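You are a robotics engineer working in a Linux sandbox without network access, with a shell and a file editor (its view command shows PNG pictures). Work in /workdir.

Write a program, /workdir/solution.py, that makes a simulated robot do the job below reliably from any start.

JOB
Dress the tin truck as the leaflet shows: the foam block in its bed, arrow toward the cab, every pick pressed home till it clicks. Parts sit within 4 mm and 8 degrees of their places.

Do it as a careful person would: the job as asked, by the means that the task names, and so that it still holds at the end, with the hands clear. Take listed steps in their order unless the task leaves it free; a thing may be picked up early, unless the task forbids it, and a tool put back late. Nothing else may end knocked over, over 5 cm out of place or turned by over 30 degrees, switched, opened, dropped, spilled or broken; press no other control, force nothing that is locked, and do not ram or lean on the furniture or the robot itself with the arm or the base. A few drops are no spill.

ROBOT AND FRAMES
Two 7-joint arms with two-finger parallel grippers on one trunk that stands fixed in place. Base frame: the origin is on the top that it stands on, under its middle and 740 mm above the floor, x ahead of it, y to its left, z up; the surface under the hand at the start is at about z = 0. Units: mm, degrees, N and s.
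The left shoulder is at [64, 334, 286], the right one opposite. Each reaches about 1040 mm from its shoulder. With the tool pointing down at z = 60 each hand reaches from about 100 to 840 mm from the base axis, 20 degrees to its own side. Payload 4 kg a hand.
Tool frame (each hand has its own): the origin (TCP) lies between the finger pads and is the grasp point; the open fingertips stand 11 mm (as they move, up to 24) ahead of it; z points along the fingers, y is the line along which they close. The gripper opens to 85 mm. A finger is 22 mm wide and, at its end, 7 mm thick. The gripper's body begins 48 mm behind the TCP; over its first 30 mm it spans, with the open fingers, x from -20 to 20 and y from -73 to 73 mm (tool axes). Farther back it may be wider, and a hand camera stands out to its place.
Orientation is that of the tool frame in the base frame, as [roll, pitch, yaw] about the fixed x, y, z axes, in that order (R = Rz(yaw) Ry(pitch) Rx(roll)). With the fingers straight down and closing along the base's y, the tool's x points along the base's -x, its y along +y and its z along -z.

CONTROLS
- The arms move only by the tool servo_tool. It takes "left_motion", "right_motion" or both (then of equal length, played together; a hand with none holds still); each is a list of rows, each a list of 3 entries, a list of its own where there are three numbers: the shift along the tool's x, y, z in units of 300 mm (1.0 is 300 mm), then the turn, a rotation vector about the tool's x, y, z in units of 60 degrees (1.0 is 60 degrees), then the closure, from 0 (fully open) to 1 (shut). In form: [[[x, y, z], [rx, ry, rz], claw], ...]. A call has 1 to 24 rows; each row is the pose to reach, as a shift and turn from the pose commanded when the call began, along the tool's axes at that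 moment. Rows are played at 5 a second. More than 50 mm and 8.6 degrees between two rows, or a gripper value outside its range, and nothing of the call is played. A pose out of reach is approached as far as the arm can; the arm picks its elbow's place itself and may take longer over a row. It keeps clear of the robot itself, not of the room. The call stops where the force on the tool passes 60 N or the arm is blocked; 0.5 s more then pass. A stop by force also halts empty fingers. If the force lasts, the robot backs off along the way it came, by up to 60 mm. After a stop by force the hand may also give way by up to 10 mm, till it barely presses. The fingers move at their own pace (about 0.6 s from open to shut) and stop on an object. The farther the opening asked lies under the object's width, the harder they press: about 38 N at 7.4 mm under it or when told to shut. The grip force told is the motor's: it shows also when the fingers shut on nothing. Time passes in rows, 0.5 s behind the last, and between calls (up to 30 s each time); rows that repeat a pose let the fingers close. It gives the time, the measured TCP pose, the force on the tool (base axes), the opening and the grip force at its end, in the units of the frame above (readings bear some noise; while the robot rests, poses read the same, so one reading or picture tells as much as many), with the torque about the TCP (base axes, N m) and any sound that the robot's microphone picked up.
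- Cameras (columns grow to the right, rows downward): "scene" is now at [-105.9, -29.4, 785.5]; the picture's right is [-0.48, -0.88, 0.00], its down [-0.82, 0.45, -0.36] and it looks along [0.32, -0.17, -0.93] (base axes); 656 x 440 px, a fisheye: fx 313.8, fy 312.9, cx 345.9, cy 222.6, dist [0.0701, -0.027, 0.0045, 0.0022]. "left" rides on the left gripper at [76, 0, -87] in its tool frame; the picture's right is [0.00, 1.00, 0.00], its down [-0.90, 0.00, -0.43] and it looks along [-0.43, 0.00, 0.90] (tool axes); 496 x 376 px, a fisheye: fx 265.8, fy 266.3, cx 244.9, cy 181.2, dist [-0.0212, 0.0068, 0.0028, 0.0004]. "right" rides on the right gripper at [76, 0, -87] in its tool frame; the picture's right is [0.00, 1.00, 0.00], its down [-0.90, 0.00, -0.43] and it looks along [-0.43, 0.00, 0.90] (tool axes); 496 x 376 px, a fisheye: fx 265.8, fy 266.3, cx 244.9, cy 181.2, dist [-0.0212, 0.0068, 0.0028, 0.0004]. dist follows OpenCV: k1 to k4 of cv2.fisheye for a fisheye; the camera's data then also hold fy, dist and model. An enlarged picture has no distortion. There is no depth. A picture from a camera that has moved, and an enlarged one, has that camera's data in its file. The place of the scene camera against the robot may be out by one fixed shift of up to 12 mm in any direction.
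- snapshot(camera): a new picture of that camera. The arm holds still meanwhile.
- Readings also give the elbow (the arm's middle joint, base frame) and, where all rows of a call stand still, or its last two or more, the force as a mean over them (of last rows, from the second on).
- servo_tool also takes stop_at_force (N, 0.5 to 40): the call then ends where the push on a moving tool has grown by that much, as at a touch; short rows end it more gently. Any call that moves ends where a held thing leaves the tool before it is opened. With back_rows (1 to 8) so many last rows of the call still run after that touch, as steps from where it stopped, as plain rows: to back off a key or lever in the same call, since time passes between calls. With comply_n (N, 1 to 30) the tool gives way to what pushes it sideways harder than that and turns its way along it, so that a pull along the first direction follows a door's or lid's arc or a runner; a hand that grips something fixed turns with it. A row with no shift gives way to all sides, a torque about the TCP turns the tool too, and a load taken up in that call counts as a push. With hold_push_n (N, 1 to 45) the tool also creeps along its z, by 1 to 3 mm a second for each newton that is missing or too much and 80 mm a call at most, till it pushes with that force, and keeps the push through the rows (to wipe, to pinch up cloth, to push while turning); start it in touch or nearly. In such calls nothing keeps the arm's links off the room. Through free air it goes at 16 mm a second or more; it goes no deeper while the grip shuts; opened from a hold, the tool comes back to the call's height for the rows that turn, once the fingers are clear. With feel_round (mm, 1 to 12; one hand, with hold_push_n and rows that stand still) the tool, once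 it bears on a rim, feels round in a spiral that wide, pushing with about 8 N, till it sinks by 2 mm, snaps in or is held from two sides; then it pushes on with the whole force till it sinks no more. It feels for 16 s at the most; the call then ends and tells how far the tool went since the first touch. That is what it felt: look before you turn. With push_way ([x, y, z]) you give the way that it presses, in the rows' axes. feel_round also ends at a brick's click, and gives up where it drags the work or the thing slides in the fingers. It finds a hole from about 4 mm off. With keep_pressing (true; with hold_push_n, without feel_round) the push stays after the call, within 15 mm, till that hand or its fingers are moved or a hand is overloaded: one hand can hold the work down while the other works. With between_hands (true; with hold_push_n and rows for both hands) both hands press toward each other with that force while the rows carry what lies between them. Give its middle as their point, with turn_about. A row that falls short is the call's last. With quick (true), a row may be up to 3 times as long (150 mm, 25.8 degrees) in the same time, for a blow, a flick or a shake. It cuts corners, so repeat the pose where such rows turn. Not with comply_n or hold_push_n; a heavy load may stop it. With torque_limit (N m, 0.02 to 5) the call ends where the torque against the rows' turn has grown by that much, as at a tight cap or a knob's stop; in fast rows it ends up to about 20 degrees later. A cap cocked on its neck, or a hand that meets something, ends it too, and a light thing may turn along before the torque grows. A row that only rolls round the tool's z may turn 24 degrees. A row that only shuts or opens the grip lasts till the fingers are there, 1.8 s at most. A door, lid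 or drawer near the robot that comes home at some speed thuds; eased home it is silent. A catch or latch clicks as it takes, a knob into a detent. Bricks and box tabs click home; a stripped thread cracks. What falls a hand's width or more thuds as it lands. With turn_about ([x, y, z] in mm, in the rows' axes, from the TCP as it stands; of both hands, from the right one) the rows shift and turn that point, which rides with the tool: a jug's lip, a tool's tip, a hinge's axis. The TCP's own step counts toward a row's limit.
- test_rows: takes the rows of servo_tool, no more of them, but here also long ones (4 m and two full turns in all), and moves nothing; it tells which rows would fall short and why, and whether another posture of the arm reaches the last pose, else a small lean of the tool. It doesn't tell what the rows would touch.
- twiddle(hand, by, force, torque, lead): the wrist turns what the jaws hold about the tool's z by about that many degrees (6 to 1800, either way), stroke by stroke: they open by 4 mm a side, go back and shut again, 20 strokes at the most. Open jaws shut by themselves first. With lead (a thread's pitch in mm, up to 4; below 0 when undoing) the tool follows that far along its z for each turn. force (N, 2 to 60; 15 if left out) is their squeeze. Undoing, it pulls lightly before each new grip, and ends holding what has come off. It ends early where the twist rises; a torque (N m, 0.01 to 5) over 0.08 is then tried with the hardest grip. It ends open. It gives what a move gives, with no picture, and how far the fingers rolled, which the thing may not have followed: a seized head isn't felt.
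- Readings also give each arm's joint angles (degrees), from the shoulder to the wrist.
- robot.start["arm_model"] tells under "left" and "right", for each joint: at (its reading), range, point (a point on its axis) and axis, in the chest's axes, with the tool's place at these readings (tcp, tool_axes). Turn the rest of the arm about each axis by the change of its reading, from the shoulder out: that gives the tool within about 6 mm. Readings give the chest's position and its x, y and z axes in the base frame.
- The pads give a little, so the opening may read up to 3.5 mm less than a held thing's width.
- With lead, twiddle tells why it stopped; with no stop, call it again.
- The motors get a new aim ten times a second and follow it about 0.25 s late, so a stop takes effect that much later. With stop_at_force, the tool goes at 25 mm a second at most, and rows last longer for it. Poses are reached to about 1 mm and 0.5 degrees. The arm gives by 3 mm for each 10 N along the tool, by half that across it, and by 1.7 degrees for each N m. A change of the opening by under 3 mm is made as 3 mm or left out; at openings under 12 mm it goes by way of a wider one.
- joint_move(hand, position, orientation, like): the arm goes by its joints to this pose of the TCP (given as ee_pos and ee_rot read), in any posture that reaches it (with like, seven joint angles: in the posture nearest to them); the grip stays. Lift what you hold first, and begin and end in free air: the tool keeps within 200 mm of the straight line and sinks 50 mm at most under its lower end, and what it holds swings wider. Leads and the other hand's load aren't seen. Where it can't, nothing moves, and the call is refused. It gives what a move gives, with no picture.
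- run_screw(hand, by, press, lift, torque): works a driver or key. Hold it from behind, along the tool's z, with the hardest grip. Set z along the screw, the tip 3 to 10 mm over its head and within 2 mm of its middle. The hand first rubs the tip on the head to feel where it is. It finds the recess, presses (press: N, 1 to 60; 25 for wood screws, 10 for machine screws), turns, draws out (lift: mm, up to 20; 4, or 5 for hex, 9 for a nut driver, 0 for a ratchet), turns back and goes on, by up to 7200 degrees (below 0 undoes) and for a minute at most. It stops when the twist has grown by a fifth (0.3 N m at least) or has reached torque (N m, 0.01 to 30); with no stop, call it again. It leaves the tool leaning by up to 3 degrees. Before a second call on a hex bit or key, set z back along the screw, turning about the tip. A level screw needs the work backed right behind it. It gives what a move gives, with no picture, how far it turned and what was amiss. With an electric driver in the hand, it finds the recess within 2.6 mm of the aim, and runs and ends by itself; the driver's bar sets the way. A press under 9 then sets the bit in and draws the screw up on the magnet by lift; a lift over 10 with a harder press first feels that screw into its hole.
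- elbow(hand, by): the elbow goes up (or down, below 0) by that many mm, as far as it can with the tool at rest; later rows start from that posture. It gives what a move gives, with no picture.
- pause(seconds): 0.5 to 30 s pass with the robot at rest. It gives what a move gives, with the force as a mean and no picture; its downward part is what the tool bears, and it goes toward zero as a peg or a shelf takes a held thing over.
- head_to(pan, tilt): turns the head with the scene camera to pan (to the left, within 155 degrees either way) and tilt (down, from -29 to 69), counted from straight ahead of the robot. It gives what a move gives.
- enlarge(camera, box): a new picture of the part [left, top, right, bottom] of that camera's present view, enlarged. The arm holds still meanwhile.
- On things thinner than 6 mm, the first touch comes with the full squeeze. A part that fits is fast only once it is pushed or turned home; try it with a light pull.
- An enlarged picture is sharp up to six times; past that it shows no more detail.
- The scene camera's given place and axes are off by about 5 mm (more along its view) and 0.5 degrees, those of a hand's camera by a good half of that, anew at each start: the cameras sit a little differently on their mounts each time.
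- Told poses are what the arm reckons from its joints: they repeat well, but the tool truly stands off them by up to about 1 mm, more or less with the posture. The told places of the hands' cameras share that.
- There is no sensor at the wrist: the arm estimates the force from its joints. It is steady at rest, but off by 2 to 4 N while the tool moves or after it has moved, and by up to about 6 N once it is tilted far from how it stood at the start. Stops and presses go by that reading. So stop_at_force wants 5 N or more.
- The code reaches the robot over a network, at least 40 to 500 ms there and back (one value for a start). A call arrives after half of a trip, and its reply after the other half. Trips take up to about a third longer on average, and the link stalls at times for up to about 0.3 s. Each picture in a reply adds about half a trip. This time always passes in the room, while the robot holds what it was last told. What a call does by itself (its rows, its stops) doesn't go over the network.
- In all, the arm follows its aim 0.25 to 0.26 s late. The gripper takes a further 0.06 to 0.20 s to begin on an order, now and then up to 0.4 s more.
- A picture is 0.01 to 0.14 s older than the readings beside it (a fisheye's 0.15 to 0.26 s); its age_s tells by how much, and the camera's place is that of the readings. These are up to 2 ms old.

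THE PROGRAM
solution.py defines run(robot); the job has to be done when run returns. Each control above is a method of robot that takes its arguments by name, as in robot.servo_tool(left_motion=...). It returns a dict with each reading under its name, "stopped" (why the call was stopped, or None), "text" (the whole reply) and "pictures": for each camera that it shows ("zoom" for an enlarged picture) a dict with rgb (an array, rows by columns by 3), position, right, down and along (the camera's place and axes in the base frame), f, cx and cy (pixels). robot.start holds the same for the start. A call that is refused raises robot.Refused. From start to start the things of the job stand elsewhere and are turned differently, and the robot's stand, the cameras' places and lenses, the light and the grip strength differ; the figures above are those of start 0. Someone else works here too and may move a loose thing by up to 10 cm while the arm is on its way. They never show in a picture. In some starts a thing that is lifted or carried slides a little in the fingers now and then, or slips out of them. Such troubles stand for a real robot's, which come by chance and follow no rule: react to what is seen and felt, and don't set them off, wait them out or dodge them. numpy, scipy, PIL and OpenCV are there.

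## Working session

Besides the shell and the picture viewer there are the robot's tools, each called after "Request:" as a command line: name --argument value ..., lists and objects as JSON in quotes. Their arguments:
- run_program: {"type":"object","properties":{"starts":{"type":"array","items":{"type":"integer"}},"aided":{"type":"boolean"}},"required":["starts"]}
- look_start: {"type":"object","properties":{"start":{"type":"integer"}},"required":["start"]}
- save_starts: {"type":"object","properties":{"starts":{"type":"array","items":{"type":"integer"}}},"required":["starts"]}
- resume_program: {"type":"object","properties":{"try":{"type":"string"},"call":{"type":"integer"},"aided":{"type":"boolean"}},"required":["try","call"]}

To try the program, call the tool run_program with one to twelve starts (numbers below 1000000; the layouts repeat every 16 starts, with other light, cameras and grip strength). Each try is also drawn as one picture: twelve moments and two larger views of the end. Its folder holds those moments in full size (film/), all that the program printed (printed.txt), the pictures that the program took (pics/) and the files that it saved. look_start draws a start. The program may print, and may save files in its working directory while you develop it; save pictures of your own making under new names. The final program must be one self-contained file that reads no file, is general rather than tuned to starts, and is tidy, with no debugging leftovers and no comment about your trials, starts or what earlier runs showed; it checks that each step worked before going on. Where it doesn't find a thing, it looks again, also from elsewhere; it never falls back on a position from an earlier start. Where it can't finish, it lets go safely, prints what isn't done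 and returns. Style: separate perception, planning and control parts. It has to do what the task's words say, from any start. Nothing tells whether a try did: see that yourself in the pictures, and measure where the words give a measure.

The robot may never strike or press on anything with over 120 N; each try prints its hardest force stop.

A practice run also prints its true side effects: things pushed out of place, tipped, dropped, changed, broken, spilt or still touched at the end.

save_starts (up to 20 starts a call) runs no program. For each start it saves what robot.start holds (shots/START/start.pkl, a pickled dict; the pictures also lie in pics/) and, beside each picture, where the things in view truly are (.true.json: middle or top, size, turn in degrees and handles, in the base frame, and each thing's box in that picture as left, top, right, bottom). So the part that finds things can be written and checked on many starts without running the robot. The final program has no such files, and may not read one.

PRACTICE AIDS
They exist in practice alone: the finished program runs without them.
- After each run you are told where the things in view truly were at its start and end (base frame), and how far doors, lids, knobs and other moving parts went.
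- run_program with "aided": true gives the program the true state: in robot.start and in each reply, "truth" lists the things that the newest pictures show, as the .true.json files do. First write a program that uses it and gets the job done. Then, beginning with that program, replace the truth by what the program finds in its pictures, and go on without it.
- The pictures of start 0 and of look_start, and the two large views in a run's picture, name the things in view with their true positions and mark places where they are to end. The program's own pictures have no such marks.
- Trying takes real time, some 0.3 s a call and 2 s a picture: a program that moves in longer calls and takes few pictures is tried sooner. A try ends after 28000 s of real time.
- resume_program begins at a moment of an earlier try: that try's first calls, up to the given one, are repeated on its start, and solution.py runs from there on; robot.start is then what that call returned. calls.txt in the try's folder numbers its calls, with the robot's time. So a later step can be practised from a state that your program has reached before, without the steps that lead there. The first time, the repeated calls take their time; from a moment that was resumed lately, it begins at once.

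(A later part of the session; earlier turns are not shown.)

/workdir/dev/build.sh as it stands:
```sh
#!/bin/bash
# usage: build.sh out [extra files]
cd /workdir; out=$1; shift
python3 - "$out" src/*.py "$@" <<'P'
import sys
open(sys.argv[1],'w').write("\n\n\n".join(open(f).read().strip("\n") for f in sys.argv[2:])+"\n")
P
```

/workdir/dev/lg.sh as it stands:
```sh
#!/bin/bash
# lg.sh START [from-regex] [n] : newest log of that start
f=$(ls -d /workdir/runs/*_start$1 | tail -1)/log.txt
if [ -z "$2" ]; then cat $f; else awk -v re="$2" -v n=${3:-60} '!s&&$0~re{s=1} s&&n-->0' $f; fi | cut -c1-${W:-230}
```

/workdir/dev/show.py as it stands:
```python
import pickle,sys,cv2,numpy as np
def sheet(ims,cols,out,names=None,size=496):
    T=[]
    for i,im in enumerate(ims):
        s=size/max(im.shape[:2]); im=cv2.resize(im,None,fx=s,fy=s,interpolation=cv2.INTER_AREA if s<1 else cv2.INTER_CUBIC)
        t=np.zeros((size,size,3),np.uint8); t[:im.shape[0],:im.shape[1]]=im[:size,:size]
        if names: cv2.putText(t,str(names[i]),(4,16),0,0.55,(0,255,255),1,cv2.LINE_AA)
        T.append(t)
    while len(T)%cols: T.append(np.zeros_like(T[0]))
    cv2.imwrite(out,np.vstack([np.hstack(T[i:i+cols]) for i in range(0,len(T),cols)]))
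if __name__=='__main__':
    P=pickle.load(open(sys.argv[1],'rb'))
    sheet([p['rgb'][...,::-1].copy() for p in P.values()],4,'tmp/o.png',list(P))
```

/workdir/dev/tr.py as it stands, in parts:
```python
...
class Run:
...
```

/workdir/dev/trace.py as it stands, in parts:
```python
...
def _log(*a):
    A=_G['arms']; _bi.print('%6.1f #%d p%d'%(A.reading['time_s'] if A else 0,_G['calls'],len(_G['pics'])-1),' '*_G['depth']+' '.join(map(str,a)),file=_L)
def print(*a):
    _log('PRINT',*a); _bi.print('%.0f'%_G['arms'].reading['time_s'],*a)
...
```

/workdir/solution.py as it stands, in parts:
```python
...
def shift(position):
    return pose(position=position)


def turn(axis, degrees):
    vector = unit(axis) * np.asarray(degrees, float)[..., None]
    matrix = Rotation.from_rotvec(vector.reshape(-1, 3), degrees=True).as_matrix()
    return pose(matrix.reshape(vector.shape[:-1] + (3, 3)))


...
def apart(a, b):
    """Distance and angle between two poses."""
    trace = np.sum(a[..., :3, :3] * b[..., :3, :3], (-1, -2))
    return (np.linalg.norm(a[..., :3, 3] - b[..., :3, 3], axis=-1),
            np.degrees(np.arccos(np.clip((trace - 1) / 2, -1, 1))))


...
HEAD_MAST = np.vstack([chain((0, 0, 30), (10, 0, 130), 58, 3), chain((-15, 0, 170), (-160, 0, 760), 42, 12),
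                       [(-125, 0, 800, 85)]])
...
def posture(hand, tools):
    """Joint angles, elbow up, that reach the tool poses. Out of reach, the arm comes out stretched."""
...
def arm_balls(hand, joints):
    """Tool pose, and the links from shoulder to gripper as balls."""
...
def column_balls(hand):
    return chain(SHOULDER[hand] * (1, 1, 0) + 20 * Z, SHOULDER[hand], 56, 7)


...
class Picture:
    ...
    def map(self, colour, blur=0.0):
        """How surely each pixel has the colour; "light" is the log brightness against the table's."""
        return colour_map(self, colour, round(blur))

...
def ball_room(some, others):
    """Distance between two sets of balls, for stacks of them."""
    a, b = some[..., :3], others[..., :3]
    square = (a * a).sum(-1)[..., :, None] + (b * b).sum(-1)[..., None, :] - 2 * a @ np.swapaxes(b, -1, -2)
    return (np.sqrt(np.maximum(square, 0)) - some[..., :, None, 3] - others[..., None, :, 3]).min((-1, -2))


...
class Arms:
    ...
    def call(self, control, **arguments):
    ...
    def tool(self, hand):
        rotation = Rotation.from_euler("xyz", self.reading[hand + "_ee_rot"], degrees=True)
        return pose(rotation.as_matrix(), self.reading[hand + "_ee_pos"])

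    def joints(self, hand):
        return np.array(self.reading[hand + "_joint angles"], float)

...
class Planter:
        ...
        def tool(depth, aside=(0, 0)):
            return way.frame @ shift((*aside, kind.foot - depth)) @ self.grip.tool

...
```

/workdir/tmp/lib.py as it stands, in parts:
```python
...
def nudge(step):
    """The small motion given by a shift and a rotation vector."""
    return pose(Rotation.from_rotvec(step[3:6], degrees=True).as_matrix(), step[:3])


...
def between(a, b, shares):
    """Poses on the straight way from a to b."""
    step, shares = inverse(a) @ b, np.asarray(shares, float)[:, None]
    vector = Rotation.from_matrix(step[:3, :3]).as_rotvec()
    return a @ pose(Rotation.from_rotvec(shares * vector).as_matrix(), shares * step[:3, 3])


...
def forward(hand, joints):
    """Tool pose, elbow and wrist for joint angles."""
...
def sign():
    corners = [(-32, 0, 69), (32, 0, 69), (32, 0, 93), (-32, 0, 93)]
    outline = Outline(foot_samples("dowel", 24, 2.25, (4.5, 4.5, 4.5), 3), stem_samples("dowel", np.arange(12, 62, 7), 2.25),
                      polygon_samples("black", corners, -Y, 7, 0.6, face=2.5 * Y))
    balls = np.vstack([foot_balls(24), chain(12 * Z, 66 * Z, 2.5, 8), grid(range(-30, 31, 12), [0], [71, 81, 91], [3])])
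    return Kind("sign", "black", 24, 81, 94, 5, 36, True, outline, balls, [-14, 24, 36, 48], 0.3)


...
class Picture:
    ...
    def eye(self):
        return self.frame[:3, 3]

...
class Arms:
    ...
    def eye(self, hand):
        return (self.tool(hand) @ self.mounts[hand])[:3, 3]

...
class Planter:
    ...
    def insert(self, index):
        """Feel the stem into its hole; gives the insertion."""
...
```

```bash
cd /workdir; W=900 dev/lg.sh 36 . 1;  W=200 dev/lg.sh 36 | tail -n +2
```

```text
   0.0 #0 p-1 {'at': [59.52, 28.14, 15.92, 49.75, -7.65, 102.89, 132.87], 'range': [[-175.0, 175.0], [-126.0, 126.0], [-175.0, 175.0], [2.0, 145.0], [-175.0, 175.0], [-117.0, 117.0], [-175.0, 175.0]], 'point': [[60.0, 330.0, -128.3], [64.6, 332.7, 0.0], [120.4, 250.5, 185.6], [166.3, 160.5, 370.2], [300.0, 7.2, 416.0], [370.1, -68.6, 439.7], [370.0, -68.8, 272.3]], 'axis': [[0.0, 0.0, -1.0], [0.8618, 0.5072, 0.0], [0.2392, -0.4064, 0.8818], [0.7061, 0.6962, 0.1294], [0.6632, -0.7142, 0.2237], [0.7328, 0.6804, -0.0003], [0.0001, -0.0006, -1.0]], 'slides': [False, False, False, False, False, False, False], 'tcp': [370.0, -68.9, 130.2], 'tool_axes': [[-1.0, -0.0002, -0.0001], [-0.0002, 1.0, -0.0006], [0.0001, -0.0006, -1.0]]}
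   0.0 #0 p-1 park left
   8.6 #6 p-1 0 [   2.     3.2   -6.1   99.    -8.9   79.8 -110.9] 0
   9.8 #7 p-1 1 [ -6.3   9.9   0.5  84.1  -5.   99.1 -95.7] -0
  12.4 #9 p-1 2 [ -0.6  25.7   1.3  76.2  27.9  85.4 -77.5] -1
  13.3 #10 p-1 elbow right [-0.4, 25.6, 1.3, 76.5, 28.1, 85.1, -77.7]
  13.3 #10 p-1 -1
  15.7 #12 p-1 3 [ -3.6 -11.9  -1.2 115.   12.4  54.  -80.2] -0
  18.2 #14 p-1 4 [ -8.7  15.3   4.8  92.2  31.1  65.1 -72.6] -2
  20.9 #15 p-1 joint_move right [-2.5, 10.0, -3.7, 98.8, 26.5, 97.5, -37.2]
  20.9 #15 p-1 jm [ -8.7  15.3   4.8  92.2  31.1  65.1 -72.6] [  0.9  10.1  -0.   99.   26.2  97.2 -36.9] 2.6999999999999993
  20.9 #15 p-1 5 [ -2.5  10.   -3.7  98.8  26.5  97.5 -37.2] 1
  21.8 #16 p-1 elbow right [-2.6, 10.1, -3.7, 98.8, 26.5, 97.5, -37.3]
  21.8 #16 p-1 1
  24.2 #18 p-1 6 [ -1.2 -13.3   0.9 113.8   8.5  71.4 -45. ] 0
  29.6 #22 p-1 7 [ -22.3   12.4   19.    92.6    3.8   59.9 -111.3] -5
  32.4 #24 p-1 8 [ -14.9    5.2   15.9   96.5  -10.5   96.9 -131.9] -2
  33.3 #25 p-1 elbow right [-14.9, 5.4, 15.9, 96.5, -10.5, 96.9, -131.7]
  33.3 #25 p-1 -2
  35.9 #27 p-1 9 [-17.9  14.5  14.3  88.    8.3  77.7 -90.2] -5
  39.8 #30 p-1 10 [  10.2   -7.2   -9.   105.7    6.9   66.1 -114.4] -2
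  43.1 #31 p-1 joint_move right [-47.3, 16.5, 4.3, 83.3, 9.4, 85.1, -114.7]
  43.1 #31 p-1 jm [  10.2   -7.2   -9.   105.7    6.9   66.1 -114.4] [ -50.4   16.4   -0.    83.4   10.5   85.1 -116. ] 3.3000000000000043
  43.1 #31 p-1 11 [ -47.3   16.5    4.3   83.3    9.4   85.1 -114.7] -2
  44.0 #32 p-1 elbow right [-47.5, 16.4, 4.4, 83.4, 9.3, 85.1, -114.5]
  44.0 #32 p-1 -2
  47.4 #34 p-1 12 [ -19.5    3.3   -7.7   89.6   12.7   78.7 -154.3] 1
  53.5 #38 p-1 13 [  1.4 -28.  -15.9 126.2  11.   59.1 -82.6] -21
  57.0 #40 p-1 14 [ -12.3    2.3  -11.1   99.5   -6.6   71.9 -103.6] 1
  57.9 #41 p-1 elbow right [-12.3, 2.3, -11.1, 99.5, -6.6, 71.9, -103.6]
  57.9 #41 p-1 1
  62.8 #44 p-1 15 [ -30.3   19.2   13.4   75.8   -0.5   74.1 -136.9] -6
  68.4 #47 p-1 16 [ -10.9    7.5   -0.7   96.2   32.2   75.8 -103.5] 0
  72.5 #48 p-1 joint_move right [10.7, -20.2, 0.2, 114.3, -11.6, 83.9, -38.9]
  72.5 #48 p-1 jm [ -10.9    7.5   -0.7   96.2   32.2   75.8 -103.5] [ 11.  -20.3  -0.  114.4 -11.6  83.7 -39.5] 4.099999999999994
  72.5 #48 p-1 17 [ 10.7 -20.2   0.2 114.3 -11.6  83.9 -38.9] 0
  73.4 #49 p-1 elbow right [10.7, -20.2, 0.2, 114.3, -11.6, 83.9, -38.9]
  73.4 #49 p-1 0
  81.8 #54 p-1 18 [-39.2  23.3  34.9  68.1 -24.1  94.9 -21.7] -17
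  88.8 #58 p-1 19 [ -0.1  24.9  15.6  70.8 -14.8  89.3 -28.9] -8
  93.3 #61 p-1 20 [ 18.5  16.7  16.3  84.8  22.8  85.  -65.4] -6
  94.2 #62 p-1 elbow right [18.4, 16.8, 16.3, 84.6, 22.6, 85.2, -65.3]
  94.2 #62 p-1 -6
  96.4 #64 p-1 21 [ 30.6 -22.3   3.1 118.7  33.2  83.2 -90.1] 3
  97.8 #65 p-1 22 [  32.     6.    -4.7   96.9   26.6   94.3 -113.4] 1
 102.5 #66 p-1 joint_move right [6.5, -12.7, 0.4, 116.7, 4.7, 86.4, -36.0]
 102.5 #66 p-1 jm [  32.     6.    -4.7   96.9   26.6   94.3 -113.4] [  6.4 -12.6  -0.  116.5   4.6  86.7 -36. ] 4.700000000000003
 102.5 #66 p-1 23 [  6.5 -12.7   0.4 116.7   4.7  86.4 -36. ] 0
 103.4 #67 p-1 elbow right [6.5, -12.7, 0.4, 116.7, 4.7, 86.5, -36.1]
 103.4 #67 p-1 0
 108.6 #71 p-1 24 [ 25.7  -5.6  -8.5 105.1  10.7  81.5  25. ] -1
 113.8 #75 p-1 25 [  9.8  -1.8   3.   95.   -4.9  93.4 -35.3] 0
```

```bash
cd /workdir && export OMP_NUM_THREADS=1; cat > tmp/a.py <<'E'
import sys,time; sys.path.insert(0,'dev')
from tr import *
R=Run(36); M=[m for m in R.moves if m[0]=='servo_tool' and not m[7]]
def jac(h,q):
    T=forward(h,np.vstack([q,q+0.01*np.eye(7)]))[0]
    d=T[1:,:3,3]-T[0,:3,3]; r=Rotation.from_matrix(T[1:,:3,:3]@T[0,:3,:3].T).as_rotvec(degrees=True)
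    return T[0],np.hstack([d,r]).T/0.01
def sim(m,w=np.ones(7)):
    _,h,j0,T0,rows,j1,*_=m; q=j0.copy(); T0=forward(h,j0)[0]; prev=T0
    for r in rows:
        g=T0@nudge(np.append(np.multiply(r[0],300),np.multiply(r[1],60)))
        for G in between(prev,g,(0.5,1)):
            for _ in range(2):
                T,J=jac(h,q); e=np.append(G[:3,3]-T[:3,3],Rotation.from_matrix(G[:3,:3]@T[:3,:3].T).as_rotvec(degrees=True))
                q=q+w*(np.linalg.pinv(J*w)@e)
        prev=g
    J=jac(h,q)[1]; n=np.linalg.svd(J)[2][-1]; n*=np.sign(n[2])
    return q,n
for m in M[:45]:
    q,n=sim(m); print(m[1][0],m[2].round(),(m[5]-m[2]).round(),'err %.1f'%((m[5]-q)@n),'n',(n*10).round(),'n.q %.0f'%(n@q))
E
python3 tmp/a.py
```

```text
l [ 60.  28.  16.  50.  -8. 103. 133.] [-8. -9.  3. 12.  2. -3. -1.] err -2.9 n [ 5.  1.  8. -0. -3.  0.  2.] n.q 77
l [ 51.  19.  18.  62.  -6. 100. 132.] [ -7. -10.   4.  13.   3.  -3.  -3.] err -2.8 n [ 6.  0.  8. -0. -1.  0.  1.] n.q 66
l [ 44.   8.  22.  75.  -3.  97. 129.] [ -5. -11.   3.  14.   5.  -3.  -7.] err -2.1 n [ 7. -0.  7. -0.  0.  0. -1.] n.q 40
r [ -20.    4.   16.   87.   -1.   89. -144.] [ 8. -0. -8.  4. -3. -3. 12.] err 0.2 n [ 7.  0.  7. -0. -0.  0.  1.] n.q -9
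r [ -12.    4.    8.   91.   -4.   86. -132.] [ 8. -0. -8.  5. -3. -4. 12.] err 0.1 n [ 7. -0.  7. -0. -0.  0.  0.] n.q -8
r [  -4.    3.    0.   96.   -7.   82. -120.] [ 6.  0. -6.  3. -2. -2.  9.] err 0.1 n [ 7. -0.  7. -0. -0.  0.  0.] n.q -7
r [   2.    3.   -6.   99.   -9.   80. -111.] [ -8.   7.   7. -15.   4.  19.  15.] err 0.8 n [ 6. -0.  8. -0. -1.  0.  1.] n.q -17
r [ -6.  10.   0.  84.  -5.  99. -96.] [ 1.  4. -0. -6. 18. -8. 17.] err 0.7 n [ 6. -0.  8. -0. -2. -0.  2.] n.q -23
r [ -5.  14.   0.  78.  13.  91. -79.] [ 4. 12.  1. -2. 15. -6.  2.] err 0.8 n [ 5.  0.  8. -0. -3. -1.  2.] n.q -39
r [ -0.  26.   1.  76.  28.  85. -78.] [ -2. -23.  -3.  23.  -9. -19.  -2.] err -0.6 n [ 7. -0.  7. -0. -0. -0.  0.] n.q -8
r [ -3.   3.  -2. 100.  19.  66. -80.] [ -1. -15.   0.  15.  -7. -12.  -0.] err -0.7 n [ 7.  0.  6. -0.  2.  0. -2.] n.q 22
r [ -4. -12.  -1. 115.  12.  54. -80.] [ -3.  17.   3. -14.  12.   7.   4.] err 0.6 n [ 7.  0.  7. -0. -1. -0.  1.] n.q -14
r [ -7.   5.   2. 101.  25.  61. -76.] [-2. 10.  3. -8.  6.  4.  3.] err 0.7 n [ 6.  0.  8. -0. -2. -1.  2.] n.q -30
r [ -3.  10.  -4.  99.  26.  98. -37.] [ -2. -12.   0.   8.  -9. -14.  -3.] err -0.2 n [ 7.  0.  7. -0.  0.  0. -0.] n.q -3
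r [ -4.  -2.  -3. 106.  17.  84. -41.] [  3. -11.   4.   7.  -9. -12.  -4.] err 4.7 n [ 8.  0.  6. -0.  2.  0. -2.] n.q 10
r [ -1. -13.   1. 114.   8.  71. -45.] [ -7.   7.   3.  -6.   0.  -3. -19.] err -0.0 n [ 7. -0.  7. -0.  1.  0. -1.] n.q 6
r [ -8.  -6.   4. 108.   9.  68. -64.] [ -5.   6.   4.  -6.   0.  -3. -19.] err 0.1 n [ 7.  0.  7. -0. -0. -0.  0.] n.q -5
r [-14.   0.   8. 102.   9.  66. -83.] [ -5.   7.   6.  -6.  -1.  -3. -18.] err 0.3 n [ 6.  0.  7. -0. -1. -0.  1.] n.q -16
r [ -18.    7.   14.   97.    7.   62. -101.] [ -4.   5.   5.  -4.  -4.  -2. -10.] err 0.6 n [ 6.  0.  7. -0. -2. -0.  2.] n.q -24
r [ -22.   12.   19.   93.    4.   60. -111.] [  5.  -5.  -2.   3.  -7.  21. -13.] err 0.7 n [ 6.  0.  8. -0. -1.  0.  1.] n.q -13
r [ -17.    8.   17.   96.   -3.   81. -124.] [ 2. -2. -1.  1. -7. 16. -8.] err 0.2 n [ 7.  0.  7. -0. -0.  0.  1.] n.q -7
r [ -15.    5.   16.   96.  -10.   97. -132.] [ -2.   6.  -1.  -5.  11. -11.  25.] err 0.5 n [ 6.  0.  8. -0. -1. -0.  2.] n.q -16
r [ -17.   11.   15.   91.    1.   86. -106.] [-1.  3. -1. -3.  8. -8. 16.] err 0.5 n [ 6.  0.  8. -0. -2. -0.  2.] n.q -22
r [-18.  14.  14.  88.   8.  78. -90.] [ 12.  -8.  -7.   6.   2.  -4. -10.] err 0.1 n [ 6.  0.  7. -0. -1. -0.  1.] n.q -12
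r [  -6.    7.    8.   94.   10.   74. -100.] [ 9. -7. -8.  5. -1. -3. -7.] err -0.1 n [ 7.  0.  7. -0. -0. -0.  0.] n.q 2
r [   3.    0.    0.   99.    9.   71. -108.] [ 7. -8. -9.  6. -2. -5. -7.] err -0.6 n [ 7.  0.  6. -0.  1.  0. -1.] n.q 21
r [ -48.   16.    4.   83.    9.   85. -114.] [ 17.  -7.  -6.   4.   2.  -4. -23.] err 1.3 n [ 6. -0.  8. -0. -1. -0.  1.] n.q -43
r [ -31.    9.   -1.   87.   11.   81. -138.] [ 11.  -6.  -6.   3.   1.  -3. -17.] err 0.9 n [ 7. -0.  7. -0. -0. -0.  0.] n.q -29
r [ -20.    3.   -8.   90.   13.   79. -154.] [ 6. -6. -6.  6. -0. -6. 17.] err 0.2 n [ 7.  0.  7. -0.  0.  0. -0.] n.q -13
r [ -14.   -2.  -14.   96.   13.   73. -137.] [ 2. -5. -7.  5. -3. -5. 20.] err -5.2 n [ 8.  0.  6. -0.  1.  0. -2.] n.q 5
r [ -11.   -8.  -21.  102.   10.   68. -117.] [ 5. -8.  0.  9. -1. -4. 16.] err -0.1 n [ 8.  1.  5. -0.  3.  0. -3.] n.q 21
r [  -6.  -16.  -21.  110.    9.   64. -100.] [  7. -12.   5.  16.   2.  -5.  18.] err -0.6 n [ 7.  1.  3. -0.  4.  1. -5.] n.q 46
r [  1. -28. -16. 126.  11.  59. -83.] [ -8.  16.  -2. -14.  -7.   9. -16.] err -0.4 n [ 8.  1.  6. -0.  2.  0. -2.] n.q 10
r [ -7. -12. -18. 112.   4.  68. -98.] [ -6.  14.   7. -13. -11.   4.  -5.] err 0.8 n [ 7. -0.  7. -0. -0.  0.  0.] n.q -21
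r [ -12.    2.  -11.  100.   -7.   72. -104.] [ -6.   0.   8. -10.   4.  -0. -14.] err 1.0 n [ 7. -0.  7. -0. -1.  0.  1.] n.q -21
r [ -18.    3.   -3.   89.   -2.   72. -117.] [ -6.   8.   9.  -8.   2.   1. -12.] err 1.2 n [ 6.  0.  8. -0. -2. -0.  2.] n.q -32
r [ -25.   11.    6.   81.   -0.   73. -129.] [-5.  8.  7. -6. -0.  1. -8.] err 1.3 n [ 5.  0.  8. -0. -3.  0.  2.] n.q -39
r [ -30.   19.   13.   76.   -0.   74. -137.] [ 9. -9. -7.  0.  6. 13. 14.] err 0.9 n [ 6.  0.  8. -0. -2. -0.  1.] n.q -28
r [ -21.   10.    7.   76.    6.   87. -123.] [ 7. -1. -5. 11. 16. -6. 12.] err 0.2 n [ 6.  0.  8. -0. -1. -0.  1.] n.q -27
r [ -14.    9.    2.   87.   22.   82. -111.] [ 3. -1. -3.  9. 11. -6.  8.] err 0.1 n [ 6. -0.  7. -0. -1. -1.  1.] n.q -26
r [ 11. -20.   0. 114. -12.  84. -39.] [ -8.  17.  11. -15.  -2.  -3.   3.] err -0.3 n [ 7. -0.  7. -0.  0. -0. -0.] n.q 10
r [  3.  -3.  11.  99. -14.  81. -36.] [-10.   9.  10. -13.  -0.  -0.   5.] err 0.0 n [ 6.  0.  7. -0. -1.  0.  1.] n.q 11
r [ -7.   6.  21.  86. -14.  81. -31.] [ -8.   1.   7. -11.   5.  -1.   1.] err -0.3 n [ 6.  0.  8. -0. -2.  0.  1.] n.q 12
r [-15.   8.  28.  76.  -9.  80. -30.] [-8.  4.  5. -5. -2.  2.  2.] err 0.0 n [ 5.  1.  8. -0. -2.  0.  2.] n.q 14
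r [-23.  12.  33.  70. -11.  82. -27.] [-16.  12.   2.  -2. -13.  12.   6.] err 0.3 n [ 4.  1.  8. -0. -3.  1.  3.] n.q 26
```

```bash
cd /workdir && export OMP_NUM_THREADS=1; cat > tmp/a.py <<'E'
import sys,time; sys.path.insert(0,'dev')
from tr import *
R=Run(32,'016')
for i in (33,34,50,71): print({h:posture(h,T).round() for h,T in R.meta[i]['tools'].items()})
for j,jr in (([86,43,0,60,35,78,29],None),([88,45,10,49,27,76,-29],None),([80,54,-3,40,33,88,89],None),([87,54,13,51,19,83,76],None)):
    T,L=arm_balls('left',j); Tr=R.meta[33]['tools']['right']; Lr=arm_balls('right',posture('right',Tr))[1]
    print(L[[5,10]],ball_room(L,HEAD_MAST),ball_room(L,Lr),ball_room(L,column_balls('right')))
E
python3 tmp/a.py; cat > dev/x2.py <<'E'
def _script(job):
    A=job.arms
    def jm(h,j,tag):
        g=forward(h,j)[0]; j0=A.joints(h); t0=A.reading['time_s']
        try:
            r=A.call('joint_move',hand=h,position=g[:3,3].tolist(),orientation=Rotation.from_matrix(g[:3,:3]).as_euler('xyz',degrees=True).tolist(),like=list(map(float,j)))
            _log(tag,np.array(j),'%.1fs'%(r['time_s']-t0),np.array(apart(A.tool(h),g)),r['stopped'],r['text'].split('\n')[0][:200])
        except Setback as e: _log(tag,e)
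    def down(h,x,y,z,yaw=180): return posture(h,shift((x,y,z))@turn(Z,yaw)@turn(X,180))
    jm('left',down('left',350,270,420),'park'); jm('right',down('right',300,-620,420),'park')
    _log(A.reading['text'])
    jm('left',[86,43,0,60,35,78,29],'a'); jm('left',[92,43,0,60,35,78,0],'b');jm('left',[100,43,0,60,35,78,0],'b2'); jm('left',down('left',350,270,420),'park')
    jm('left',[60,-15,0,110,0,80,0],'wall');  jm('left',down('left',350,270,420),'park'); jm('left',[60,-15,-60,110,0,80,0],'swivel'); jm('left',down('left',350,270,420),'park')
    jm('right',down('right',520,-130,130),'beside'); jm('right',down('right',560,-129,70),'low'); jm('right',down('right',520,-130,130),'beside')
    jm('right',down('right',520,-130,130,20),'roll');jm('right',down('right',520,-130,400,20),'up');jm('right',down('right',200,-720,400,20),'far')
    jm('right',down('right',295,-274,200,90),'bed'); jm('right',down('right',295,-20,200,90),'through cab')
E
dev/build.sh solution.py dev/trace.py dev/x2.py
```

```text
{'right': array([-38.,  -1.,  -0.,  91.,  16.,  79.,  81.]), 'left': array([ 80.,  23.,   0.,  82.,  27.,  55., 110.])}
{'right': array([-38.,  -1.,  -0.,  91.,  16.,  79.,  81.]), 'left': array([ 58.,  35.,   0.,  69., -17.,  61., -80.])}
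{'right': array([-101.,   29.,   -0.,  125.,  -29.,   99.,   55.]), 'left': array([78., 50.,  0., 44., 28., 84., 92.])}
{'right': array([-79.,  39.,  -0., 117., -33., 100.,  81.]), 'left': array([76., 47.,  0., 51., 27., 87., 78.])}
[[  80.    43.7  593.8   54. ]
 [ 101.4 -261.8  523.1   50. ]] 102.29761187552569 -20.24899168259897 102.65175366906544
[[  70.4   32.6  583.6   54. ]
 [ 122.4 -276.7  564.2   50. ]] 88.60257482417603 -20.118540439433374 141.83111385506976
[[ 119.1   -5.3  533.3   54. ]
 [ 163.1 -315.7  511.6   50. ]] 108.04976218702944 5.066647452549603 112.39249405341906
[[  77.8  -10.   533.3   54. ]
 [ 148.4 -306.6  457.1   50. ]] 75.31654501592578 -5.369335273085113 65.11941945228259
```

Request:
run_program --starts '[36]' --aided true

```text
start 36: the program ran to its end; ended at 96 s after 18 calls; force stops 0; side effects: none; picture: runs/018_start36/film.png
truly, at the start (base frame, mm): bare tin truck middle [295.0, -143.0, 124.0], turned 90.0 degrees; floral foam block middle [426.0, -489.0, 56.0], turned 85.0 degrees; orange blossom pick middle [543.0, -27.0, 23.0], turned -84.0 degrees; orange blossom pick middle [560.0, -129.0, 23.0], turned -139.0 degrees; purple blossom pick middle [150.0, -561.0, 23.0], turned -118.0 degrees; purple blossom pick middle [317.0, 153.0, 23.0], turned 80.0 degrees; yellow blossom pick middle [555.0, -254.0, 23.0], turned 42.0 degrees; short red leaf pick middle [416.0, -656.0, 6.0], turned 28.0 degrees; short red leaf pick middle [471.0, 179.0, 6.0], turned -83.0 degrees; tall green leaf pick middle [206.0, -686.0, 6.0], turned -96.0 degrees; tall green leaf pick middle [431.0, -329.0, 6.0], turned 88.0 degrees; pink pumpkin pick middle [258.0, -721.0, 27.0], turned 101.0 degrees; cream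 pumpkin pick middle [551.0, -391.0, 26.0], turned 122.0 degrees; black sign pick middle [247.0, -550.0, 69.0], turned 90.0 degrees; square pick rack middle [285.0, -550.0, 17.0], turned 90.0 degrees; bare truck front wheels middle [295.0, -10.0, 40.0], turned to -0.0 degrees (shut 0.0, open 360.0)
truly, at the end (base frame, mm): bare tin truck middle [295.0, 38.0, 124.0], turned 90.0 degrees; floral foam block middle [426.0, -489.0, 56.0], turned 85.0 degrees; orange blossom pick middle [543.0, -27.0, 23.0], turned -84.0 degrees; orange blossom pick middle [560.0, -129.0, 23.0], turned -139.0 degrees; purple blossom pick middle [150.0, -561.0, 23.0], turned -118.0 degrees; purple blossom pick middle [308.0, 286.0, 16.0], turned 147.0 degrees; yellow blossom pick middle [555.0, -254.0, 23.0], turned 42.0 degrees; short red leaf pick middle [416.0, -656.0, 6.0], turned 28.0 degrees; short red leaf pick middle [471.0, 179.0, 6.0], turned -83.0 degrees; tall green leaf pick middle [206.0, -686.0, 6.0], turned -96.0 degrees; tall green leaf pick middle [431.0, -329.0, 6.0], turned 88.0 degrees; pink pumpkin pick middle [258.0, -721.0, 27.0], turned 101.0 degrees; cream pumpkin pick middle [551.0, -391.0, 26.0], turned 122.0 degrees; black sign pick middle [247.0, -550.0, 69.0], turned 90.0 degrees; bare truck rear wheels middle [295.0, -104.0, 40.0], turned to 256.6 degrees (shut 0.0, open 360.0); bare truck front wheels middle [295.0, 171.0, 40.0], turned to 259.4 degrees (shut 0.0, open 360.0)
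truly, parts that move: bare truck front wheels turns from 0 (shut) to 360 (open) degrees: -0 at the start, -0 to 259.4 on the way, 259.4 at the end; bare truck rear wheels turns from 0 (shut) to 360 (open) degrees: -0 at the start, -0 to 256.6 on the way, 256.6 at the end
home 0 t 96 cpu 0 mem 101 pics 0
```

```bash
cd /workdir; W=420 dev/lg.sh 36
```

```text
   2.9 #1 p-1 joint_move left [16.9, -2.5, 5.2, 88.2, 0.2, 94.4, 168.3]
   2.9 #1 p-1 park [ 11.7  -2.4   0.   88.2   0.   94.2 168.3] 2.9s [0.4 0.1] None time_s: 2.9
   5.0 #2 p-1 joint_move right [-47.8, 8.5, 3.2, 76.6, -0.2, 94.8, -128.9]
   5.0 #2 p-1 park [ -50.4    8.7   -0.    76.3   -0.    95.  -129.6] 2.1s [0.4 0.3] None time_s: 5.0
   5.0 #2 p-1 time_s: 5.0
left_ee_pos: [350.1, 269.9, 419.9]
left_ee_rot: [179.9, -0.2, -180.0]
left_wrist_force: [0.5, 0.4, 0.4]
left_wrist_torque: [-0.15, -0.03, -0.04]
left_finger_gap: 85.1
left_grasp_force: 0.0
left_joint angles: [17.0, -2.4, 5.2, 88.1, 0.3, 94.4, 168.2]
left_elbow: [45.9, 340.1, 706.0]
right_ee_pos: [300.2, -620.2, 419.7]
right_ee_rot: [-179.7, -0.1, -179.9]
right_wrist_force: [1.1, 1.0, -0.3]
right_wrist_torque: [-0.06, -0.01, -0.05]
right_finger_gap: 85.1
right_grasp_force: 0.0
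right_joint angles: [-47.8, 8.5, 3.2, 76.6, -0.2, 94.8, -128.9]
right_elbow: [98.0, -380.0, 702.0]
chest position: [-0.1, -0.0, 285.8]
chest axes: [[1.0, 0.0, 0.0], [0.0, 1.0, 0.0], [0.0, 0.0, 1.0]]
head pan, tilt: [-24.4, 68.8]
  12.8 #3 p-1 joint_move left [86.2, 43.0, 0.6, 59.9, 34.7, 78.0, 29.2]
  12.8 #3 p-1 a [86 43  0 60 35 78 29] 7.8s [0.6 0.1] None time_s: 12.8
  15.2 #4 p-1 joint_move left [91.6, 43.0, -0.6, 59.9, 35.4, 78.1, -0.3]
  15.2 #4 p-1 b [92 43  0 60 35 78  0] 2.4s [0.8 0.3] None time_s: 15.2
  15.2 #4 p-1 b2 joint_move was refused: it found no way there; nothing moved
  24.5 #5 p-1 joint_move left [17.8, -2.6, 6.0, 88.3, 0.3, 94.1, 168.1]
  24.5 #5 p-1 park [ 11.7  -2.4   0.   88.2   0.   94.2 168.3] 9.3s [0.2 0.1] None time_s: 24.5
  31.1 #6 p-1 joint_move left [45.0, -11.0, -1.1, 104.1, -0.3, 83.9, 45.0]
  31.1 #6 p-1 wall [ 60 -15   0 110   0  80   0] 6.6s [60.3 31.2] stopped (left hand): the arm was blocked (upper arm on something outside); the commanded pose is now the measured one time_s: 31.1
  38.0 #7 p-1 joint_move left [22.3, -2.7, 10.2, 88.4, 0.5, 94.2, 167.9]
  38.0 #7 p-1 park [ 11.7  -2.4   0.   88.2   0.   94.2 168.3] 6.9s [0.3 0.1] None time_s: 38.0
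  45.5 #8 p-1 joint_move left [47.8, -10.9, -41.7, 106.6, -2.0, 80.2, 21.4]
  45.5 #8 p-1 swivel [ 60 -15 -60 110   0  80   0] 7.5s [117.7  11.7] stopped (left hand): the arm was blocked; the commanded pose is now the measured one time_s: 45.5
  53.7 #9 p-1 joint_move left [16.4, -2.4, 4.8, 88.2, 0.1, 94.2, 168.2]
  53.7 #9 p-1 park [ 11.7  -2.4   0.   88.2   0.   94.2 168.3] 8.2s [0.7 0.2] None time_s: 53.7
  68.7 #10 p-1 joint_move right [22.2, 36.4, -2.0, 89.9, 1.5, 53.9, 155.4]
  68.7 #10 p-1 beside [ 23.5  36.2  -0.   90.2  -0.   53.7 156.5] 15.0s [0.4 0.1] None time_s: 68.7
  69.9 #11 p-1 joint_move right [22.1, 45.4, 0.5, 84.6, -0.4, 50.3, 158.5]
  69.9 #11 p-1 low [ 21.9  45.2  -0.   84.9  -0.   49.8 158.1] 1.2s [0.5 0.2] None time_s: 69.9
  71.1 #12 p-1 joint_move right [23.1, 36.2, -0.5, 90.0, 0.5, 53.9, 156.2]
  71.1 #12 p-1 beside [ 23.5  36.2  -0.   90.2  -0.   53.7 156.5] 1.2s [0.7 0.1] None time_s: 71.1
  79.9 #13 p-1 joint_move right [23.1, 36.1, 0.0, 90.2, -0.3, 53.6, -2.6]
  79.9 #13 p-1 roll [23.5 36.2 -0.  90.2  0.  53.7 -3.5] 8.8s [0.4 0.4] None time_s: 79.9
  83.0 #14 p-1 joint_move right [23.4, 26.9, 0.1, 54.2, -0.1, 98.8, -3.4]
  83.0 #14 p-1 up [23.5 27.  -0.  54.1  0.  98.9 -3.5] 3.1s [0.2 0.1] None time_s: 83.0
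  88.5 #15 p-1 joint_move right [-67.4, 13.8, 4.2, 73.5, -0.9, 92.8, 91.4]
  88.5 #15 p-1 far [-70.3  13.8  -0.   73.5  -0.   92.7  90.3] 5.5s [0.9 0.2] None time_s: 88.5
  92.9 #16 p-1 joint_move right [-4.0, -0.2, -17.3, 129.0, 0.1, 51.0, 76.7]
  92.9 #16 p-1 bed [ 13.4  -0.4  -0.  129.3   0.   51.1  76.6] 4.4s [1.1 0.2] None time_s: 92.9
  96.3 #17 p-1 joint_move right [52.2, 17.8, -0.5, 106.4, 0.0, 55.6, 37.1]
  96.3 #17 p-1 through cab [ 52.8  17.9  -0.  106.4   0.   55.7  37.2] 3.4s [0.5 0.3] None time_s: 96.3
```

```bash
cd /workdir; f=runs/016_start36/log.txt; awk '$1>310' $f | grep -v -E "blocked|short|slow|park|examine <|aim_again [lr]|  take <|   measure$|depNone|elbow|gap (5[0-9]|2[0-9]|1[0-9])\.[0-9] 0\." | cut -c1-150 | sed 's/  */ /g; s/stopped in row//' | awk '$1<930' | grep -E "plant|follow|truth|= measure|snap|!!|= best|= examine|force|= insert" | cut -c1-140
```

```text
 329.2 #173 p52 = measure <orange blossom [ 328. -125. 327.] ax[ 45 -66 60] s0.60 sp4.1 err[ 3. -0.4 5.8] dt9(t44)> 
 343.9 #181 p53 follow_foam True [ 1.3 -0.3 0. ] -0.3 [ 296.4 -272.8 46.8]
 343.9 #181 p53 truth [('floral fo', [296.0, -274.0, 102.0], 90.0, 0)]
 343.9 #183 p55 = measure <orange blossom [ 207. -269. 237.] ax[-15 -16 98] s0.63 sp1.4 err[-0.3 0.1 4.7] dt2(t11)> 
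 365.2 #195 p55 . r [ 251.5 -293.4 197. ] F [-1.7 0. 21.1] gap 0.0 15.2 snap
 366.2 #196 p55 plant 2
 375.2 #201 p57 = examine (<purple blossom [ 152. -556. 23.] ax[46 89 -1] s0.72 sp2.3 err[ 2.4 4.9 -0.4] dt0(t90)>,()) 
 375.2 #201 p57 = best (7.91,<left <head z20 lean48 bite9.0 op59> c2.9 dep[0. 0. 0.]>,()) 
 410.5 #214 p59 follow_foam True [-0.4 -0.7 -0.6] -1.1 [ 296. -273.5 46.2]
 410.5 #214 p59 truth [('floral fo', [296.0, -273.0, 102.0], 90.0, 0)]
 410.5 #216 p61 = measure <purple blossom [ 319. -315. 205.] ax[ 2 1 100] s0.63 sp2.9 err[ 0.2 0.4 -1.6] dt1(t0)> 
 439.4 #229 p61 . r [ 341. -294. 197.1] F [-3.1 -0.4 20.8] gap 0.0 14.7 snap
 440.4 #230 p61 plant 3
 452.8 #237 p64 = examine (<purple blossom [317. 152. 24.] ax[-19 -98 -1] s0.74 sp1.1 err[-0.4 -0.6 1.2] dt1(t90)>,()) 
 452.8 #237 p64 = best (11.16,<left <stem z-16 lean90 bite10.0 op22> c0.0 dep[0. 0. 0.]>,(<head z20 lean28 bite9.0 op59>)) 
 482.9 #251 p67 = measure <purple blossom [ 338. -126. 325.] ax[-77 -25 59] s0.63 sp2.3 err[-0.8 7.1 5.6] dt12(t42)> 
 498.2 #259 p68 follow_foam True [1.3 2. 0. ] 1.3 [ 297.3 -271.5 46.3]
 498.2 #259 p68 truth [('floral fo', [296.0, -272.0, 102.0], 90.0, 0)]
 498.2 #261 p70 = measure <purple blossom [ 205. -224. 237.] ax[10 43 90] s0.74 sp1.4 err[0.4 2.6 1.7] dt0(t26)> 
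 498.2 #261 p70 !! insert the grip does not suit the hole
 498.2 #261 p70 !! plant the grip does not suit the hole
 498.2 #261 p70 plant 3
 512.8 #268 p72 = measure <purple blossom [ 341. -134. 324.] ax[-80 29 53] s0.71 sp1.3 err[-2.2 3.5 3. ] dt-0(t58)> 
 541.4 #281 p74 = measure <purple blossom [ 321. -121. 325.] ax[ 67 -66 34] s0.63 sp1.9 err[ 3.5 -0.6 2.7] dt2(t68)> 
 558.6 #289 p75 follow_foam True [ 0. -0.1 0. ] -0.0 [ 297.3 -271.6 46.3]
 558.6 #289 p75 truth [('floral fo', [296.0, -272.0, 102.0], 90.0, 0)]
 558.6 #291 p77 = measure <purple blossom [ 211. -218. 233.] ax[ -6 -1 100] s0.65 sp1.2 err[ 0.6 1.5 -0.4] dt1(t3)> 
 585.0 #304 p77 . r [ 253.1 -240.3 197.2] F [-2.6 0. 23.5] gap 0.0 14.9 snap
 586.0 #305 p77 plant 4
 601.2 #313 p80 = examine (<yellow blossom [ 554. -253. 23.] ax[-74 -67 1] s0.75 sp0.9 err[-1.3 1.3 0.4] dt-1(t90)>,()) 
 601.2 #313 p80 = best (6.06,<right <stem z-16 lean-90 bite10.0 op22> c0.0 dep[0. 0. 0.]>,(<head z20 lean28 bite9.0 op59>)) 
 630.4 #326 p83 = measure <yellow blossom [ 340. -129. 322.] ax[-75 -15 64] s0.56 sp2.2 err[-2.6 -2.5 1. ] dt-3(t53)> 
 649.0 #335 p84 follow_foam True [-1.1 -2. -0.1] -0.7 [ 296.2 -273.6 46.2]
 649.0 #335 p84 truth [('floral fo', [296.0, -273.0, 102.0], 90.0, 0)]
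 649.0 #337 p86 = measure <yellow blossom [ 322. -381. 213.] ax[ -3 -8 100] s0.70 sp1.6 err[ 0.3 -0.2 4.7] dt2(t3)> 
 679.7 #351 p86 . r [ 296.7 -340.3 196.9] F [-3. 0.4 21.4] gap 0.0 15.3 snap
 680.7 #352 p86 plant 5
 695.4 #359 p89 = examine (<cream pumpkin [ 557. -396. 27.] ax[-53 84 -13] s0.68 sp0.9 err[ 1.8 0.8 -0.1] dt2(t96)>,()) 
 695.4 #359 p89 = best (6.04,<right <stem z-14 lean90 bite10.0 op22> c0.0 dep[0. 0. 0.]>,(<head z22 lean28 bite9.0 op64>)) 
 717.5 #371 p92 = measure <cream pumpkin [ 336. -133. 324.] ax[-41 39 82] s0.46 sp3.5 err[1.4 3.4 4.7] dt7(t28)> 
 734.5 #380 p93 follow_foam True [-0.7 -0.6 0.2] -0.3 [ 295.5 -274.2 46.4]
 734.5 #380 p93 truth [('floral fo', [295.0, -273.0, 102.0], 90.0, 0)]
 734.5 #382 p95 = measure <cream pumpkin [ 251. -305. 234.] ax[-15 -31 94] s0.52 sp1.9 err[1.5 1.4 3.8] dt9(t11)> 
 743.7 #386 p95 . l [ 305.9 -282.2 215.6] F [-0.1 -1.1 1.9] gap 48.8 24.2  7 (left hand): the force on the tool changed by as much
 747.8 #389 p95 . l [ 304.7 -280.7 215.3] F [-0.4 -2. 1.3] gap 48.8 23.8  8 (left hand): the force on the tool changed by as much
 752.1 #392 p95 . l [ 309.1 -283.1 215.4] F [-0.6 -1.1 0.7] gap 48.8 23.7  9 (left hand): the force on the tool changed by as much
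 756.1 #395 p95 . l [ 305.7 -284.6 215.3] F [ 0. -0.1 1.7] gap 48.8 23.8  8 (left hand): the force on the tool changed by as much
 760.0 #398 p95 . l [ 308.3 -280. 215.3] F [-0.5 -0.7 2.2] gap 48.8 23.7  7 (left hand): the force on the tool changed by as much
 762.2 #400 p95 !! insert the cream pumpkin missed its hole
 762.2 #400 p95 !! plant the cream pumpkin missed its hole
 762.2 #400 p95 plant 5
 765.5 #403 p96 follow_foam True [-0.1 -1. -0.1] -0.1 [ 295.5 -275.2 46.3]
 765.5 #403 p96 truth [('floral fo', [295.0, -274.0, 102.0], 90.0, 0)]
 765.5 #405 p98 = measure <cream pumpkin [ 270. -310. 256.] ax[16 7 98] s0.57 sp1.6 err[ 0.7 1. -1.4] dt0(t10)> 
 790.9 #419 p98 plant 6
 804.9 #425 p100 = examine (<pink pumpkin [ 252. -722. 27.] ax[99 6 9] s0.78 sp1.1 err[ 0.8 -0.7 0.3] dt1(t84)>,()) 
 804.9 #425 p100 = best (2.19,<right <head z24 lean38 bite9.0 op70> c1.2 dep[0. 0. 0.]>,()) 
 835.2 #437 p102 follow_foam True [0.6 4.9 0. ] -0.0 [ 296. -270.3 46.3]
 835.2 #437 p102 truth [('floral fo', [295.0, -270.0, 102.0], 90.0, 0)]
 835.2 #439 p104 = measure <pink pumpkin [ 273. -200. 262.] ax[ -3 -2 100] s0.75 sp1.1 err[1.1 0.9 0.2] dt1(t1)> 
 860.3 #451 p104 . r [ 297.1 -218.6 229.6] F [-1.7 -0.1 17.5] gap 22.6 1.8 snap
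 861.3 #452 p104 plant 7
 868.0 #456 p106 = examine (<red leaf [ 418. -655. 7.] ax[ 48 -87 -4] s0.74 sp1.1 err[2.4 0.9 1.3] dt0(t92) dyaw1>,()) 
 868.0 #456 p106 = best (7.09,<right <stem z33 lean-90 bite6.7 op22> c0.0 dep[0. 0. 0.]>,(<head z94 lean30 bite9.0 op24>)) 
 895.7 #470 p109 = measure <red leaf [343. 100. 295.] ax[-43 22 87] s0.44 sp1.3 err[-1.8 -0.7 -0.6] dt0(t29) dyaw7> 
 903.6 #475 p109 !! hand_over the second hand missed the pick
 903.6 #475 p109 !! plant the second hand missed the pick
 903.6 #475 p109 plant 7
 908.2 #480 p111 = measure <red leaf [345. 102. 298.] ax[-46 25 85] s0.46 sp1.3 err[-1.7 -1.4 -0.3] dt0(t31) dyaw4> 
 914.9 #485 p111 !! hand_over the second hand missed the pick
 914.9 #485 p111 !! plant the second hand missed the pick
 914.9 #485 p111 plant 7
 919.5 #490 p113 = measure <red leaf [345. 103. 299.] ax[-44 27 86] s0.42 sp1.3 err[-1.7 -0.5 0.6] dt-0(t31) dyaw4> 
 926.8 #495 p113 !! hand_over the second hand missed the pick
 926.8 #495 p113 !! plant the second hand missed the pick
 926.8 #495 p113 plant 7
```

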